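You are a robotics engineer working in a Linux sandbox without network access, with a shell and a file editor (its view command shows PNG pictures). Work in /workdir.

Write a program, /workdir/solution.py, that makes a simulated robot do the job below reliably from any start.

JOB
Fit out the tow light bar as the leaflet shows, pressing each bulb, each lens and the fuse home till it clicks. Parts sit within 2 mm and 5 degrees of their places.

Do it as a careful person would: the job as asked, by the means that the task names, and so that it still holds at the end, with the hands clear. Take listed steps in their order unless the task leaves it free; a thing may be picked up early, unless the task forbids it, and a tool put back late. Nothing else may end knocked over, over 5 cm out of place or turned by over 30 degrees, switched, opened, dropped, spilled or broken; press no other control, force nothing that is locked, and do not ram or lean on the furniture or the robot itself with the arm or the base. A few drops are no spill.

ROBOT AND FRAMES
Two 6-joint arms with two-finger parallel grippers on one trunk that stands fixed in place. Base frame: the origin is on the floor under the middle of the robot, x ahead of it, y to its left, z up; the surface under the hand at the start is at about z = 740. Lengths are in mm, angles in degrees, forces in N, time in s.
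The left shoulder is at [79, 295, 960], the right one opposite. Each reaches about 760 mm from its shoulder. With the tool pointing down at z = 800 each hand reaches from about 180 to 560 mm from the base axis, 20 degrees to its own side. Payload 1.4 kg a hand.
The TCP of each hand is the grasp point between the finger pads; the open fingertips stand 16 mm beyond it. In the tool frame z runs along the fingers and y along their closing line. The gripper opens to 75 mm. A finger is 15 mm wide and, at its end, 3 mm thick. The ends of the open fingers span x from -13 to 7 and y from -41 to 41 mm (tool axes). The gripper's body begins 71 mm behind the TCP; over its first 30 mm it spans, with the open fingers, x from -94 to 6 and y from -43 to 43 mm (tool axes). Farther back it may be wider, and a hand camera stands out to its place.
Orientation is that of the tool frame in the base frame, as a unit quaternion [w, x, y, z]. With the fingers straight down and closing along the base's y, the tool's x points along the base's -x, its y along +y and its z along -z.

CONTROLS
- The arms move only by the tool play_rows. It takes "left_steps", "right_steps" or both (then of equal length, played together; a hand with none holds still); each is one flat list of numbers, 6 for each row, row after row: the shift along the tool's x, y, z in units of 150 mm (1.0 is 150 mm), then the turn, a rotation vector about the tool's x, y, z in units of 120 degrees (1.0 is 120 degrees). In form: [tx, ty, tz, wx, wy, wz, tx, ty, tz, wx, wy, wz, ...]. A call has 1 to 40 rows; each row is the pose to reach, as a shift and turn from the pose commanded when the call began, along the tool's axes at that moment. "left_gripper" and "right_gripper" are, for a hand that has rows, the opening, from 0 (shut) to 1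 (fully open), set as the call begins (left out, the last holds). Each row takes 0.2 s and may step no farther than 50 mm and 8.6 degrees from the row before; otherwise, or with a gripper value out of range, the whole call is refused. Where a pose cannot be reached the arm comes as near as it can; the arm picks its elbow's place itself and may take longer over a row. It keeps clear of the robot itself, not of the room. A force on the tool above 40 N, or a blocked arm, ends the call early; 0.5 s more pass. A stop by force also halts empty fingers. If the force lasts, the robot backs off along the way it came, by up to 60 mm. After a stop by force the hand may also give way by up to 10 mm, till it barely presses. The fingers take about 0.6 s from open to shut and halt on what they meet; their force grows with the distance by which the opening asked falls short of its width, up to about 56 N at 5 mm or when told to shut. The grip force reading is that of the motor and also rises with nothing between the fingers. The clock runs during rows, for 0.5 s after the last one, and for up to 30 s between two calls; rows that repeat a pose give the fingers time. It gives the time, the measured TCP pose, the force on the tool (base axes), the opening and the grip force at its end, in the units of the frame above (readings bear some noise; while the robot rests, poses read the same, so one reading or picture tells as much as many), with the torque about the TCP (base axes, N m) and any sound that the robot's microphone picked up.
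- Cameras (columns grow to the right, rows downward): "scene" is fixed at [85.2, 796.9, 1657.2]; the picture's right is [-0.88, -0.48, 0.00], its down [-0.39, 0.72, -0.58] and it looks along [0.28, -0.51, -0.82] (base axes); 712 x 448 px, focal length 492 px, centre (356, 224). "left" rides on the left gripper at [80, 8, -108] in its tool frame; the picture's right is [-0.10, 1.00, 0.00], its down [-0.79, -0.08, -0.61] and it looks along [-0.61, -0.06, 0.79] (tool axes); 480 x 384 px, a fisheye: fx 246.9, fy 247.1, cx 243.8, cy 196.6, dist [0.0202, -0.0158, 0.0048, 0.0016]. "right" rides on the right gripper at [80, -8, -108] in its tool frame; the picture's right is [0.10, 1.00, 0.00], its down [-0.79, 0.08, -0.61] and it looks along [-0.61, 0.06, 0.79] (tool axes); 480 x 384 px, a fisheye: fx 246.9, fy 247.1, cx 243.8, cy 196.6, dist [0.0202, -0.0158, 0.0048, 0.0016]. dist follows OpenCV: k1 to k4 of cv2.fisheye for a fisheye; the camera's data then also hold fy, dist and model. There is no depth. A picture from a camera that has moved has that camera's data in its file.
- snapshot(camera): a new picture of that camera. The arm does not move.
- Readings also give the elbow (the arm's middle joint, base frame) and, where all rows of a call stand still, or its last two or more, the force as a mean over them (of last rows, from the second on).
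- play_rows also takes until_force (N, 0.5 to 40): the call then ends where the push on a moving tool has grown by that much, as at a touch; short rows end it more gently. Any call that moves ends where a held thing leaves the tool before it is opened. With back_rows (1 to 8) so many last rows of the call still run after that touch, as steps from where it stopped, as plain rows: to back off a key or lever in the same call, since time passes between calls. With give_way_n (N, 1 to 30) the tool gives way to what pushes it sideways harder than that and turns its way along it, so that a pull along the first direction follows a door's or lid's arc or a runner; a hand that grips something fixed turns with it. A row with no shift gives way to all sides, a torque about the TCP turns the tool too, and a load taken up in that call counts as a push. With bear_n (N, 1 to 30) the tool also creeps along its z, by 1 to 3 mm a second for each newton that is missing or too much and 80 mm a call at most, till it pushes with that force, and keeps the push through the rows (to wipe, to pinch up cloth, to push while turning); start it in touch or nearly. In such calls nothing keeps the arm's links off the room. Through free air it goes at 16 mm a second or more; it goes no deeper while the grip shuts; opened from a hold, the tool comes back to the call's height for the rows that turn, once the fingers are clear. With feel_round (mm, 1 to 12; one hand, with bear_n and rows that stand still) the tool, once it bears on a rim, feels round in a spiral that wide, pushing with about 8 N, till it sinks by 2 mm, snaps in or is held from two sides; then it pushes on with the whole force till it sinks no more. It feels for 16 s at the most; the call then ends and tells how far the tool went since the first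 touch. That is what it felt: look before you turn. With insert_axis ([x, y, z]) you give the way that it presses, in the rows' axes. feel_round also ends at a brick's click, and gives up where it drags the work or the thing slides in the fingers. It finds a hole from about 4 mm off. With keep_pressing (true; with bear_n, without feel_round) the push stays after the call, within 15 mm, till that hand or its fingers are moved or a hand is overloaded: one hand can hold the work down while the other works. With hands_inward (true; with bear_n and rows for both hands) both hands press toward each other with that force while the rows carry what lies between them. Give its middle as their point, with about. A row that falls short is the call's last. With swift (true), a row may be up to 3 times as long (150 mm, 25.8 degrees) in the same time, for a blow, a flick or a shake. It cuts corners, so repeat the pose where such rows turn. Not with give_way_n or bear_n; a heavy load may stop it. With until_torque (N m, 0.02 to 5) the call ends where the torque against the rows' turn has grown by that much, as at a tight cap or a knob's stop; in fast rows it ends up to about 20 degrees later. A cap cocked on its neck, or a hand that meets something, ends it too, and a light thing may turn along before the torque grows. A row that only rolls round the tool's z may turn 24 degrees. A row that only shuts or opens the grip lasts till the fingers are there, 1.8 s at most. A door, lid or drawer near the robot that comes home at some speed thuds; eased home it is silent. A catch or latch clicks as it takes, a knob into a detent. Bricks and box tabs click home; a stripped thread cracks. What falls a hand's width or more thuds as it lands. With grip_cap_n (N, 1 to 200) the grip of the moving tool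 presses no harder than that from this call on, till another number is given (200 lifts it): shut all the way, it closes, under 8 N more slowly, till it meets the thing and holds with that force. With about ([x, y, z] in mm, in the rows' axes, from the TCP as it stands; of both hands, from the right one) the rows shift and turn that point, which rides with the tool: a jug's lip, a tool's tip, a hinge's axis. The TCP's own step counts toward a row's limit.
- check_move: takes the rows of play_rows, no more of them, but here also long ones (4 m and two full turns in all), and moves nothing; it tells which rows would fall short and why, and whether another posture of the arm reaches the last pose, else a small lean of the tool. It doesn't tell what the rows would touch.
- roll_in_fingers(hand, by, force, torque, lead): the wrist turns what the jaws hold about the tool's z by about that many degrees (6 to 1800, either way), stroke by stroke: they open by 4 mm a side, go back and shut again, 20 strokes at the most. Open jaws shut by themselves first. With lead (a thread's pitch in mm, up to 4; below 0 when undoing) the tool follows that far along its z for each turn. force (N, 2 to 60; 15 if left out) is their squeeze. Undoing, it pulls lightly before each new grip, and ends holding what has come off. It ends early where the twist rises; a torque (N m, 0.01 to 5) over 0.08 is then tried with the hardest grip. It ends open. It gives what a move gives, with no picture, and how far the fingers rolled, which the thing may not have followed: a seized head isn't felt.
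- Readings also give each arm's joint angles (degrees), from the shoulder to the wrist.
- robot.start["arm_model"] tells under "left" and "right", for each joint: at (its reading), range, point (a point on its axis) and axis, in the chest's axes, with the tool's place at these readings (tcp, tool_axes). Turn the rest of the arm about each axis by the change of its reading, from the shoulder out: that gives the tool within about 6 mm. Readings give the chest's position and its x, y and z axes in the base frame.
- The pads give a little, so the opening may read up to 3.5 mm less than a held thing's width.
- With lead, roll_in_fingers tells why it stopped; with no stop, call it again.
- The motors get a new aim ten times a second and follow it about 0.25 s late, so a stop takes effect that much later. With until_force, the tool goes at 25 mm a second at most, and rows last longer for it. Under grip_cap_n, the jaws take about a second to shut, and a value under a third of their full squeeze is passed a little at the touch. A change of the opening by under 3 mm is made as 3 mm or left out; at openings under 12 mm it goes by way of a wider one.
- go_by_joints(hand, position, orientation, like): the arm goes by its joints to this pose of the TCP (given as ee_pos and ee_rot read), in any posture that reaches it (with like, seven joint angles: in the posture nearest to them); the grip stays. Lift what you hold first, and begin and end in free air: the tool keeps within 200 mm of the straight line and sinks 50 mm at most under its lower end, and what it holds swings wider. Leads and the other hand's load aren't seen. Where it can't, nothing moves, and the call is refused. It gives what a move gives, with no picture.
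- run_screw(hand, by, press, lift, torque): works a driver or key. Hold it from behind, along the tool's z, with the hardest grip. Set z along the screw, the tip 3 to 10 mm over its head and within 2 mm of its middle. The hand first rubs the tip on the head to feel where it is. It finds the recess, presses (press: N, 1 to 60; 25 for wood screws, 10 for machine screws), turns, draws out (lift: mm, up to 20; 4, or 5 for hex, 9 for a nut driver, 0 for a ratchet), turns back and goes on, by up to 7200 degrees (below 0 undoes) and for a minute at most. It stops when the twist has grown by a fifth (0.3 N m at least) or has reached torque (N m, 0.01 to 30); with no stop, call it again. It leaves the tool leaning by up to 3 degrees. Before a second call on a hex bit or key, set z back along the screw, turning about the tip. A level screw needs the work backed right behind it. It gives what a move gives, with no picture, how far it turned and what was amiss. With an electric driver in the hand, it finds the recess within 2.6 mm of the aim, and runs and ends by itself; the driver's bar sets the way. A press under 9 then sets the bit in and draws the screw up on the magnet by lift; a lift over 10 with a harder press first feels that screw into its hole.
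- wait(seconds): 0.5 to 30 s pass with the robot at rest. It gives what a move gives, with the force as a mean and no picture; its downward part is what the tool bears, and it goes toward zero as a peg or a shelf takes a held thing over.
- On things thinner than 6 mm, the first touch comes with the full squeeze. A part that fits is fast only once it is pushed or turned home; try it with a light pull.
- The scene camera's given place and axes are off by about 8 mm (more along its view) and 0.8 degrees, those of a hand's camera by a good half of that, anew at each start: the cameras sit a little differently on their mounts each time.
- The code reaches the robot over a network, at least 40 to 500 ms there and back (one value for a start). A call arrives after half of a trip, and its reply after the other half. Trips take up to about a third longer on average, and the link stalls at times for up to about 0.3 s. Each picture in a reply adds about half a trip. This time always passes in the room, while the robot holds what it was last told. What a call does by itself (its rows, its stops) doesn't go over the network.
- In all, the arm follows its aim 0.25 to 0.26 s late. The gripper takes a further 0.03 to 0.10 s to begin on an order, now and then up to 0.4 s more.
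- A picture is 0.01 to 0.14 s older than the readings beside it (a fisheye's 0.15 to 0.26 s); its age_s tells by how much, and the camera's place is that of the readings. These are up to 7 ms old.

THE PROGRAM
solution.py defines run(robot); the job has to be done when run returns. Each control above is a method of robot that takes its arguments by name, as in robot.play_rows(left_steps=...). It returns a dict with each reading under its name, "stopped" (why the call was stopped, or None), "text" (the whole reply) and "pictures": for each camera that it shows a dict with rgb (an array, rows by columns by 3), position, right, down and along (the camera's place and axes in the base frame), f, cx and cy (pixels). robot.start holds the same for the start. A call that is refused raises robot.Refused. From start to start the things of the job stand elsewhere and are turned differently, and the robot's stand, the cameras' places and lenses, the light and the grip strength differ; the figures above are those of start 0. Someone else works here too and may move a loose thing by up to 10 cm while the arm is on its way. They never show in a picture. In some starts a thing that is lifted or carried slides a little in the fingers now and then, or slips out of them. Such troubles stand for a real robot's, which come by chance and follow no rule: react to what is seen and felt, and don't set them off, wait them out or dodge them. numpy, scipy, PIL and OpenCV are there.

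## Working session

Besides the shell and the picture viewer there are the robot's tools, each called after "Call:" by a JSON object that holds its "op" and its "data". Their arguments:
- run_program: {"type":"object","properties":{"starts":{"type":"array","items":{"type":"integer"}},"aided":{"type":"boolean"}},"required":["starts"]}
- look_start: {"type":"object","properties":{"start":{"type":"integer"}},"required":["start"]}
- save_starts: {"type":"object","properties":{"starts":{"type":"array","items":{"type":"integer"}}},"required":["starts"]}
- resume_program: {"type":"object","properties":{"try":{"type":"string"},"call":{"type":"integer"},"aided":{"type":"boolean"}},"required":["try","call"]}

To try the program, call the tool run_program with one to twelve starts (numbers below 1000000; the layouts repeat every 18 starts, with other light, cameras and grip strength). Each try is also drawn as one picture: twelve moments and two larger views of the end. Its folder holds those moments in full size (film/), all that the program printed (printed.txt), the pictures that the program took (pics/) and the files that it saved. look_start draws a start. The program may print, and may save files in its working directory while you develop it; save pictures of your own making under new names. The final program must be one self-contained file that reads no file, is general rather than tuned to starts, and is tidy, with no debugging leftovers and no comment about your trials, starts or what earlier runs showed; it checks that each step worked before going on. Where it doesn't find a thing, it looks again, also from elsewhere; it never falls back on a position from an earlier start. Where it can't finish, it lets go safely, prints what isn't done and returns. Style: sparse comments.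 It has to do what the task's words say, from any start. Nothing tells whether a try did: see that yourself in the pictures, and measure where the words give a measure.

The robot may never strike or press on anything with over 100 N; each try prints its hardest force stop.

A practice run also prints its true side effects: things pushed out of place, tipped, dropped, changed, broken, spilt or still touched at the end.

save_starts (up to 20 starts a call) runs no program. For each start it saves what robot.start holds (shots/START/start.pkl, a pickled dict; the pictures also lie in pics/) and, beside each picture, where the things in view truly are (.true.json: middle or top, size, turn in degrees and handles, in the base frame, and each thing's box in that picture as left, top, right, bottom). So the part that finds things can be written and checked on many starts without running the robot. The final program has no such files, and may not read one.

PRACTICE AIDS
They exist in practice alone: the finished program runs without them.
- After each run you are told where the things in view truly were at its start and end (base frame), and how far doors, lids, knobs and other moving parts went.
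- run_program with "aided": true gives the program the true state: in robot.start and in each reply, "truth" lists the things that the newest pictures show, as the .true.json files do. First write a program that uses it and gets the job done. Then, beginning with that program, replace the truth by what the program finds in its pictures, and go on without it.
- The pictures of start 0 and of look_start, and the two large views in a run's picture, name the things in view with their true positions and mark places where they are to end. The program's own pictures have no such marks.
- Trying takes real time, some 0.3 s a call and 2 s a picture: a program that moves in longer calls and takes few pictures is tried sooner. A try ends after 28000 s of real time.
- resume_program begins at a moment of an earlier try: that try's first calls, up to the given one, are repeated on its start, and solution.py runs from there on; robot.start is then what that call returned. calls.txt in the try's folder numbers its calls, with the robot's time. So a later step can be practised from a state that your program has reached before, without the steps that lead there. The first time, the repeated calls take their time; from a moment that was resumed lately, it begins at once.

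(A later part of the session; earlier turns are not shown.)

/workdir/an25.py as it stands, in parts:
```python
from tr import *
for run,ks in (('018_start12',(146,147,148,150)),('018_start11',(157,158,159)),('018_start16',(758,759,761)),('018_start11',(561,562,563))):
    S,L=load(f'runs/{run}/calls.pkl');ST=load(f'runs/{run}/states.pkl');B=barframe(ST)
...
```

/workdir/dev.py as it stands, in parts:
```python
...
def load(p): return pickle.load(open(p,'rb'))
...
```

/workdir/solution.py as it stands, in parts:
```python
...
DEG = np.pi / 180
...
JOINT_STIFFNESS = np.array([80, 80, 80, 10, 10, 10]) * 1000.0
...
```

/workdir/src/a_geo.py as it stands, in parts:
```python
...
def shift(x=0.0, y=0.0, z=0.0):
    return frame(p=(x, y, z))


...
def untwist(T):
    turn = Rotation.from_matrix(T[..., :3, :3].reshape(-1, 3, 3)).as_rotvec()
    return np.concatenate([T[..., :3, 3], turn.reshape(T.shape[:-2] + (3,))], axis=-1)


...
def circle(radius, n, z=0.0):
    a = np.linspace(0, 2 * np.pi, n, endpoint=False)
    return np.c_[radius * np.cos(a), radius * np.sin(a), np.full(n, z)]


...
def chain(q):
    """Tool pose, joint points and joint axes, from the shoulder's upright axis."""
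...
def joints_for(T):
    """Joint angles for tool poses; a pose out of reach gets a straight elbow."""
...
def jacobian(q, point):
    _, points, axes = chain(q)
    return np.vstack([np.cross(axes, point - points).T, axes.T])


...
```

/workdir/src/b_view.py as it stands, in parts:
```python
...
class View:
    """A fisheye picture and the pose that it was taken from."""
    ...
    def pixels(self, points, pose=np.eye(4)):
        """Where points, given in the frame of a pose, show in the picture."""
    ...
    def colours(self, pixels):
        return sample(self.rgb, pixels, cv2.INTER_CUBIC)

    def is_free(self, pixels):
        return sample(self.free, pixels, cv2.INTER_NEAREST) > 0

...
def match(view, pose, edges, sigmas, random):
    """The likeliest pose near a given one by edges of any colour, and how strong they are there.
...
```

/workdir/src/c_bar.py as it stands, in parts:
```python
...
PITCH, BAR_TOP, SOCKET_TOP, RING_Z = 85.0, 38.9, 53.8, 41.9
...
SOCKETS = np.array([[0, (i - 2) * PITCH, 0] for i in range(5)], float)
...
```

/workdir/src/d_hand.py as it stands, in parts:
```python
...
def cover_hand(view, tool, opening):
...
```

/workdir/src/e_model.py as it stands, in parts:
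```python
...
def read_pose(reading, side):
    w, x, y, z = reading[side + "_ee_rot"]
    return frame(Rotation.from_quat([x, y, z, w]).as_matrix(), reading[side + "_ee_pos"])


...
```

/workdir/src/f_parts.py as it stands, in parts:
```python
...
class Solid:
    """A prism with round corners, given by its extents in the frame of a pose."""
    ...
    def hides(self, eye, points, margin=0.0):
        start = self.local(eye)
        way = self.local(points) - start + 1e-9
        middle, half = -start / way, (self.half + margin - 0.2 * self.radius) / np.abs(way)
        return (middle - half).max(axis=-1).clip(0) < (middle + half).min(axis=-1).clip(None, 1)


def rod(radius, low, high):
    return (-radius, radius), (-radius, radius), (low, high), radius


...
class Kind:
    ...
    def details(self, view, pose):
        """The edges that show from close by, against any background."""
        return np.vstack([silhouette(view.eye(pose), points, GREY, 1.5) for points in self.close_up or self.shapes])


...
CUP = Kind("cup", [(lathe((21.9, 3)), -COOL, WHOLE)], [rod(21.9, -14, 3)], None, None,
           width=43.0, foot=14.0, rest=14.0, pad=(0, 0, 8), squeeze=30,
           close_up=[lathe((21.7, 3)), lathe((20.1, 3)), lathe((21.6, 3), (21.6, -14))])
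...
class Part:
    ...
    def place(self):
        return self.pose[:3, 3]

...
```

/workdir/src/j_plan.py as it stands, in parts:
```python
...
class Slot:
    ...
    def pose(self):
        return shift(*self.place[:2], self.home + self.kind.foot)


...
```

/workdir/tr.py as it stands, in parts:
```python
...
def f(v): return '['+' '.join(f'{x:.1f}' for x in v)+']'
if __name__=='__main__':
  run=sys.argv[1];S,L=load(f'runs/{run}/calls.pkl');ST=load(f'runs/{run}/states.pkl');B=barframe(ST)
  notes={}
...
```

```bash
cd /workdir; cat > an28.py <<'E'
"""aim from wrench"""
from tr import *
import glob
rows=[]
for run in sorted(glob.glob('runs/018_*')):
    S,L=load(run+'/calls.pkl');ST=load(run+'/states.pkl');stopped=set()
    for k,(n,kw,r) in enumerate(L):
        if n!='play_rows' or k+1 not in ST or 'refused' in r: continue
        side='left' if 'left_steps' in kw else 'right';s=ST[k+1][side];T=read_pose(r,side);q=joints_for(inv(s['base'])@T)
        W=np.r_[r[side+'_ft_force'],1000*np.array(r[side+'_torque'])]
        J=jacobian(q,(inv(s['base'])@T)[:3,3]);est=s['base']@chain(q-J.T@W/JOINT_STIFFNESS)[0]
        if r['stopped'] or 'out of reach' in r['text']:
            if side not in stopped:
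                nxt=next((j for j in range(k+1,len(L)) if L[j][0]=='play_rows' and side+'_steps' in L[j][1] and norm(L[j][2].get(side+'_ft_force',[9]))<2.5 and j+1 in ST),None)
                off=untwist(inv(read_pose(L[nxt][2],side))@ST[nxt+1][side]['aim']) if nxt else None
                print(run[9:],k+1,(r['stopped'] or 'reach')[:60],'F',f(W[:3]),'est',f(untwist(inv(T)@est)/[1,1,1,DEG,DEG,DEG]),'later',nxt and f(-off/[1,1,1,DEG,DEG,DEG]))
            stopped.add(side)
        if side not in stopped: rows.append(np.r_[norm(W[:3]),norm((est-s['aim'])[:3,3]),norm((T-s['aim'])[:3,3]),norm(untwist(inv(est)@s['aim'])[3:])/DEG])
a=np.array(rows)
for lo,hi in((0,3),(3,10),(10,20),(20,40)):
    m=(a[:,0]>=lo)&(a[:,0]<hi);print(lo,hi,m.sum(),'est err',np.percentile(a[m,1],[50,90,100]),'lag',np.percentile(a[m,2],[50,90,100]),'ang',np.percentile(a[m,3],[50,100]))
E
python an28.py
```

```text
start0 1019 stopped in row 7 (right hand): the arm was blocked (hand on  F [-1.5 -2.9 2.9] est [12.4 13.6 -2.4 -3.3 1.8 -0.4] later [13.1 1.8 5.7 -1.0 3.1 -0.7]
start1 358 stopped in row 5 (left hand): the held thing left the tool;  F [-1.5 -1.7 0.9] est [-6.4 -11.2 -0.4 2.6 -1.4 0.2] later [1.3 -0.2 0.1 -0.0 0.0 0.2]
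start11 505 stopped in row 6 (right hand): the arm was blocked (hand on  F [0.1 0.7 0.2] est [2.9 -3.2 0.1 0.6 0.5 -0.1] later [1.5 0.7 -0.0 -0.2 0.3 0.1]
start12 390 stopped in row 8 (right hand): the arm was blocked; the comm F [2.2 1.8 -3.5] est [-15.4 3.5 -6.0 -0.5 -1.4 -0.4] later [10.5 -0.3 1.6 0.2 2.7 -0.5]
start13 353 stopped in row 5 (right hand): the arm was blocked; the comm F [-1.8 -0.3 -1.0] est [-19.6 3.2 -5.3 -0.7 -4.0 0.3] later [-26.3 3.2 -17.1 -0.9 -5.2 0.2]
start14 329 stopped in row 8 (left hand): the arm was blocked (hand on s F [2.8 -1.6 -0.1] est [20.4 0.5 -6.4 -0.1 3.8 -0.4] later [1.2 -0.2 0.3 -0.1 0.4 -0.0]
start15 805 stopped in row 7 (right hand): the arm was blocked (hand on  F [0.8 1.1 9.8] est [32.0 -2.0 -8.6 0.2 5.8 -0.4] later [15.1 -0.7 1.3 0.2 3.7 0.0]
start16 463 stopped in row 8 (right hand): the arm was blocked (hand on  F [0.1 0.6 -0.2] est [-1.8 -3.4 0.3 0.8 -0.4 -0.1] later [0.8 -0.2 -0.2 -0.1 0.3 0.1]
start16 507 stopped in row 8 (left hand): the arm was blocked; the comma F [-1.8 1.9 0.7] est [-1.1 0.3 1.0 -0.1 -0.4 -0.4] later [0.3 0.0 0.1 0.0 0.3 0.1]
start3 533 stopped in row 6 (right hand): the arm was blocked (hand on  F [-1.9 -2.0 5.2] est [23.1 5.3 4.3 -1.2 3.4 0.3] later [22.8 -0.9 13.6 -0.2 4.7 -0.1]
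0 3 4789 est err [ 5.6 11.8 31.4] lag [ 2.5  5.4 43.5] ang [1.1 5.7]
3 10 445 est err [ 7.3 21.5 35.8] lag [ 23.5  70.2 116.7] ang [1.3 7.5]
10 20 195 est err [ 6.8 13.9 40.4] lag [104.2 162.5 223.1] ang [1.2 8.9]
20 40 60 est err [ 6.1 14.4 22.4] lag [129.2 197.7 218.9] ang [1.1 4.6]
```

```bash
cd /workdir; python - <<'E'
from tr import *
for run,k in(('018_start13',353),('018_start1',358),('018_start16',463),('018_start16',507)):
    S,L=load(f'runs/{run}/calls.pkl');print(run,L[k-1][2]['text'][:700].replace('\n',' | '));print()
E
grep -n -A12 "^463" runs/018_start16/log.txt | cut -c1-150 | head -40
```

```text
018_start13 t: 651.4 | left_ee_pos: [187.5, 571.1, 970.0] | left_ee_rot: [0.071, -0.536, 0.84, 0.046] | left_ft_force: [-0.8, -1.0, 0.2] | left_torque: [0.04, -0.01, 0.0] | left_grip_width: 75.0 | left_grasp_force: 0.0 | left_joint angles: [-64.8, 6.6, 0.0, 99.0, 64.6, 90.0, 0.3] | left_elbow: [80.9, 344.9, 1222.1] | right_ee_pos: [637.1, -225.5, 774.5] | right_ee_rot: [0.201, 0.015, 0.979, 0.008] | right_ft_force: [-1.8, -0.3, -1.0] | right_torque: [0.0, 0.01, 0.01] | right_grip_width: 75.0 | right_grasp_force: 0.2 | right_joint angles: [7.4, 75.5, 0.0, 31.3, 50.1, 92.4, 8.7] | right_elbow: [333.0, -265.0, 1025.9] | right joints allow a turn about the tool's z of: [110.0, -130.0] | chest position: [-0.0, -0.0, 960.1] | chest axes: [[1.0, 0

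018_start1 t: 657.6 | left_ee_pos: [512.6, 604.6, 795.3] | left_ee_rot: [-0.067, 0.854, -0.485, 0.176] | left_ft_force: [-1.5, -1.7, 0.9] | left_torque: [0.0, 0.01, 0.01] | left_grip_width: 0.0 | left_grasp_force: 24.2 | left_joint angles: [-43.4, 61.7, 0.0, 59.1, 45.5, 73.1, 79.4] | left_elbow: [242.9, 472.9, 1085.1] | right_ee_pos: [185.8, -571.1, 971.2] | right_ee_rot: [0.071, 0.535, 0.841, -0.048] | right_ft_force: [-0.2, 0.4, -0.4] | right_torque: [0.0, 0.02, 0.02] | right_grip_width: 75.0 | right_grasp_force: 0.1 | right_joint angles: [-64.9, 6.2, 0.0, 99.1, 64.7, 90.3, 0.0] | right_elbow: [81.1, -343.9, 1222.1] | left joints allow a turn about the tool's z of: [200.0, -30.0] | chest position: [-0.1, 0.3, 960.1] | chest axes: [[1.0, 

018_start16 t: 745.6 | left_ee_pos: [188.0, 573.1, 968.7] | left_ee_rot: [0.072, -0.537, 0.839, 0.047] | left_ft_force: [0.2, -0.1, 0.1] | left_mean force: [0.12, 0.29, -0.01] | left_torque: [0.02, 0.0, 0.01] | left_grip_width: 74.9 | left_grasp_force: 0.0 | left_joint angles: [-64.9, 6.9, 0.0, 98.9, 64.3, 90.1, 0.3] | left_elbow: [81.8, 347.0, 1222.0] | right_ee_pos: [502.6, -350.4, 827.6] | right_ee_rot: [0.623, 0.032, 0.782, 0.01] | right_ft_force: [0.1, 0.6, -0.2] | right_mean force: [-1.59, 0.15, 16.33] | right_torque: [-0.01, 0.0, 0.01] | right_grip_width: 24.1 | right_grasp_force: 21.7 | right_joint angles: [-9.7, 36.4, 0.0, 146.9, -80.2, 81.9, 1.4] | right_elbow: [233.9, -329.7, 1172.9] | right joints allow a turn about the tool's z

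018_start16 t: 829.2 | left_ee_pos: [503.0, -176.4, 829.8] | left_ee_rot: [0.482, 0.333, 0.775, -0.236] | left_ft_force: [-1.8, 1.9, 0.7] | left_mean force: [-2.8, 2.66, 22.74] | left_torque: [-0.08, -0.16, -0.02] | left_grip_width: 23.8 | left_grasp_force: 26.0 | left_joint angles: [46.3, 56.2, 0.0, 80.2, -21.3, 87.2, 1.5] | left_elbow: [225.1, 127.0, 1107.1] | right_ee_pos: [187.9, -571.7, 970.5] | right_ee_rot: [0.061, 0.534, 0.841, -0.054] | right_ft_force: [0.7, 0.1, 1.0] | right_mean force: [0.04, -0.46, 0.15] | right_torque: [-0.03, -0.03, 0.01] | right_grip_width: 74.9 | right_grasp_force: 0.0 | right_joint angles: [-64.0, 7.2, 0.0, 98.2, 65.4, 91.6, 0.7] | right_elbow: [82.8, -347.9, 1222.2] | left joints allow a turn about the too

250:463 TROUBLE right arm: stopped in row 8 (right hand): the arm was blocked (hand on something outside); the commanded pose is now the measured one
251-466 held 0.55 [0.6 0.5 -2.2] [-0.1 2.8 0.7]
252-469 bar 6 1.00 [-0.5 0.0 -0.6]
253-477 bar 4 0.67 [0.0 -0.4 0.4]
254-477 MOVE bulb [-231.2 338.3 12.3] left 2.62 bulb 4 60.00
255-481 bar 37 0.60 [1.4 -0.4 2.0]
256-481 take [0.6 -0.6 0.1] 2.96
257-486 at [0.1 0.5 -0.9]
258-487 width 23.80
259-489 held 0.71 [-1.2 0.3 -0.0] [-0.3 0.3 0.4]
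260-494 bar 131 0.46 [-0.8 -0.3 -0.2]
261-494 held 0.61 [-0.2 -0.1 -0.0] [0.1 0.1 -0.1]
262-497  step [0.0 0.0] [0.9 -0.1 1.1] [-0.3 0.8 0.2]
```

```bash
cd /workdir; cat > an29.py <<'E'
"""cup-seated pictures"""
from tr import *
import glob
ims=[]
for run in sorted(glob.glob('runs/018_*')):
    S,L=load(run+'/calls.pkl');ST=load(run+'/states.pkl');n=0
    for l in open(run+'/log.txt'):
        w=l.split()
        if len(w)<2: continue
        if w[1]=='MOVE': cur=(w[2],w[-2],'left' if ' left ' in l else 'right')
        if w[1]=='seated' and cur[0]=='cup' and n<1:
            k=int(w[0]);side=cur[2];s=ST[k][side];pic=L[k-1][2]['pictures'][side];v=View(pic,s['pose']@s['mount']);n+=1
            u=v.pixels(SOCKETS[int(cur[1])-1][None]+[0,0,50])[0].astype(int)
            im=np.pad(pic['rgb'][...,::-1],((200,200),(200,200),(0,0)))[u[1]+200-60:u[1]+200+60,u[0]+200-150:u[0]+200+150]
            ims.append(cv2.resize(im,None,fx=2,fy=2,interpolation=cv2.INTER_CUBIC))
cv2.imwrite('v/a.png',np.vstack([np.hstack(ims[i:i+2]) for i in range(0,10,2)]))
E
python an29.py
```

```text
(no output)
```

View /workdir/v/a.png

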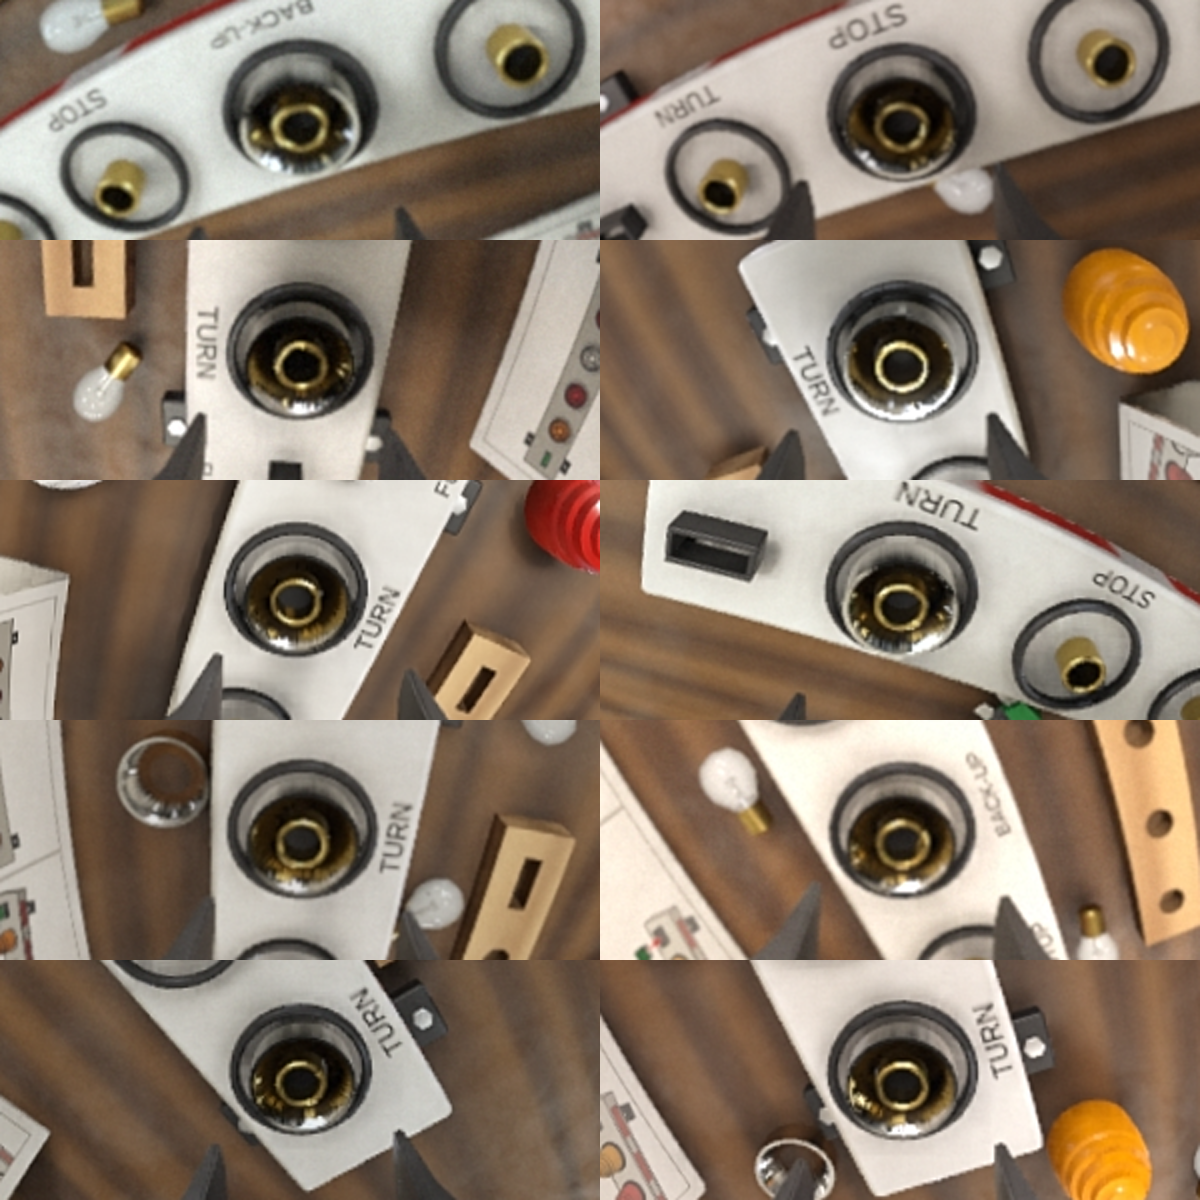

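```bash
cd /workdir; cat > an30.py <<'E'
from tr import *
import glob
pos=[];neg=[]
def darkness(view,place):
    inside,around=(view.pixels(place+points) for points in (np.vstack([circle(r,24,50) for r in (12,15,18)]),circle(35,48,BAR_TOP)))
    blue=[view.colours(p[view.is_free(p)])[:,2] for p in (inside,around)]
    return np.median(blue[0])/np.percentile(blue[1],75)
for run in sorted(glob.glob('runs/018_*')):
    S,L=load(run+'/calls.pkl');ST=load(run+'/states.pkl');done=set()
    for l in open(run+'/log.txt'):
        w=l.split()
        if len(w)<2: continue
        if w[1]=='MOVE': cur=(w[2],w[-2],'left' if ' left ' in l else 'right')
        if w[1]=='seated' and cur[0]=='cup':
            k=int(w[0]);side=cur[2];done.add(int(cur[1])-1)
            if k not in ST: continue
            s=ST[k][side];pic=L[k-1][2]['pictures'][side];v=View(pic,s['pose']@s['mount']);cover_hand(v,s['pose'],L[k-2][2][side+'_grip_width'])
            for i in range(5):
                if abs(i-int(cur[1])+1)>1: continue
                if v.is_free(v.pixels(SOCKETS[i]+circle(20,20,50))).mean()<.6: continue
                (pos if i in done else neg).append(darkness(v,SOCKETS[i]))
print(np.sort(pos).round(2).tolist()[-12:],len(pos));print(np.sort(neg).round(2).tolist()[:12],len(neg))
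E
python an30.py
```

```text
[0.6000000238418579, 0.6100000143051147, 0.6200000047683716, 0.6299999952316284, 0.6299999952316284, 0.6499999761581421, 0.6600000262260437, 0.6800000071525574, 0.7300000190734863, 0.7300000190734863, 0.7599999904632568, 0.7799999713897705] 86
[0.4000000059604645, 0.4099999964237213, 0.41999998688697815, 0.41999998688697815, 0.4300000071525574, 0.4399999976158142, 0.4399999976158142, 0.44999998807907104, 0.44999998807907104, 0.46000000834465027, 0.4699999988079071, 0.47999998927116394] 39
```

```bash
cd /workdir; python - <<'E'
s=open('an30.py').read()
s=s.replace("""    blue=[view.colours(p[view.is_free(p)])[:,2] for p in (inside,around)]
    return np.median(blue[0])/np.percentile(blue[1],75)""","""    a,b=[view.colours(p[view.is_free(p)]) for p in (inside,around)]
    return [np.percentile(a[:,c],p)/np.percentile(b[:,c],75) for c in (0,1) for p in (25,40,50)]""").replace("for r in (12,15,18)","for r in (11,13,15)").replace("circle(r,24,50)","circle(r,24,54)")
s=s.replace("(pos if i in done else neg).append(darkness(v,SOCKETS[i]))","(pos if i==int(cur[1])-1 else neg if i not in done else []).append(darkness(v,SOCKETS[i]))")
s=s[:s.index('print(np.sort')]+"np.set_printoptions(precision=2);print(np.percentile(pos,[50,90,100],axis=0));print(np.percentile(neg,[0,10,50],axis=0))\n"
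open('an30.py','w').write(s)
E
python an30.py
```

```text
[[0.16 0.2  0.25 0.12 0.16 0.19]
 [0.35 0.42 0.48 0.29 0.36 0.41]
 [0.59 0.7  0.75 0.54 0.63 0.74]]
[[0.23 0.42 0.51 0.21 0.38 0.44]
 [0.28 0.46 0.55 0.24 0.42 0.49]
 [0.52 0.62 0.66 0.46 0.57 0.6 ]]
```

```bash
cd /workdir; cat > an31.py <<'E'
from tr import *
import glob
pos=[];neg=[];rnd=np.random.default_rng(0)
def cues(view,place):
    P=shift(*place[:2],BAR_TOP+14)
    p,st=match(view,P,CUP.details(view,P),[np.array([.5,.5,.3,.01,.01,.01])],rnd)
    pts=place+np.vstack([circle(r,36,BAR_TOP) for r in (14,17,20)]);eye=view.pose[:3,3]
    pts=pts[~Solid(shift(*place),*rod(11,0,SOCKET_TOP+1)).hides(eye,pts,2)&view.is_free(view.pixels(pts))]
    c=view.colours(view.pixels(pts))[:,2];u=view.pixels(place+circle(35,48,BAR_TOP));w=np.percentile(view.colours(u[view.is_free(u)])[:,2],75)
    return st,np.mean(c<.3*w),np.mean(c<.22*w),np.percentile(c,20)/w,np.std(np.log(c+10))
for run in sorted(glob.glob('runs/018_*')):
    S,L=load(run+'/calls.pkl');ST=load(run+'/states.pkl');done=set()
    for l in open(run+'/log.txt'):
        w=l.split()
        if len(w)<2: continue
        if w[1]=='MOVE': cur=(w[2],w[-2],'left' if ' left ' in l else 'right')
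        if w[1]=='seated' and cur[0]=='cup':
            k=int(w[0]);side=cur[2];done.add(int(cur[1])-1)
            if k not in ST: continue
            s=ST[k][side];pic=L[k-1][2]['pictures'][side];v=View(pic,s['pose']@s['mount']);cover_hand(v,s['pose'],L[k-2][2][side+'_grip_width'])
            for i in range(5):
                if abs(i-int(cur[1])+1)>1: continue
                if v.is_free(v.pixels(SOCKETS[i]+circle(20,20,50))).mean()<.6: continue
                (pos if i==int(cur[1])-1 else neg if i not in done else []).append(cues(v,SOCKETS[i]))
np.set_printoptions(precision=2);print(np.percentile(pos,[0,10,50,100],axis=0));print(np.percentile(neg,[0,50,90,100],axis=0))
E
python an31.py
```

```text
[[0.58 0.22 0.14 0.01 0.38]
 [0.59 0.35 0.22 0.03 0.45]
 [0.67 0.46 0.32 0.12 0.69]
 [0.78 0.84 0.76 0.28 0.9 ]]
[[0.3  0.   0.   0.5  0.05]
 [0.54 0.   0.   0.72 0.13]
 [0.6  0.   0.   0.78 0.18]
 [0.66 0.03 0.   0.81 0.29]]
```

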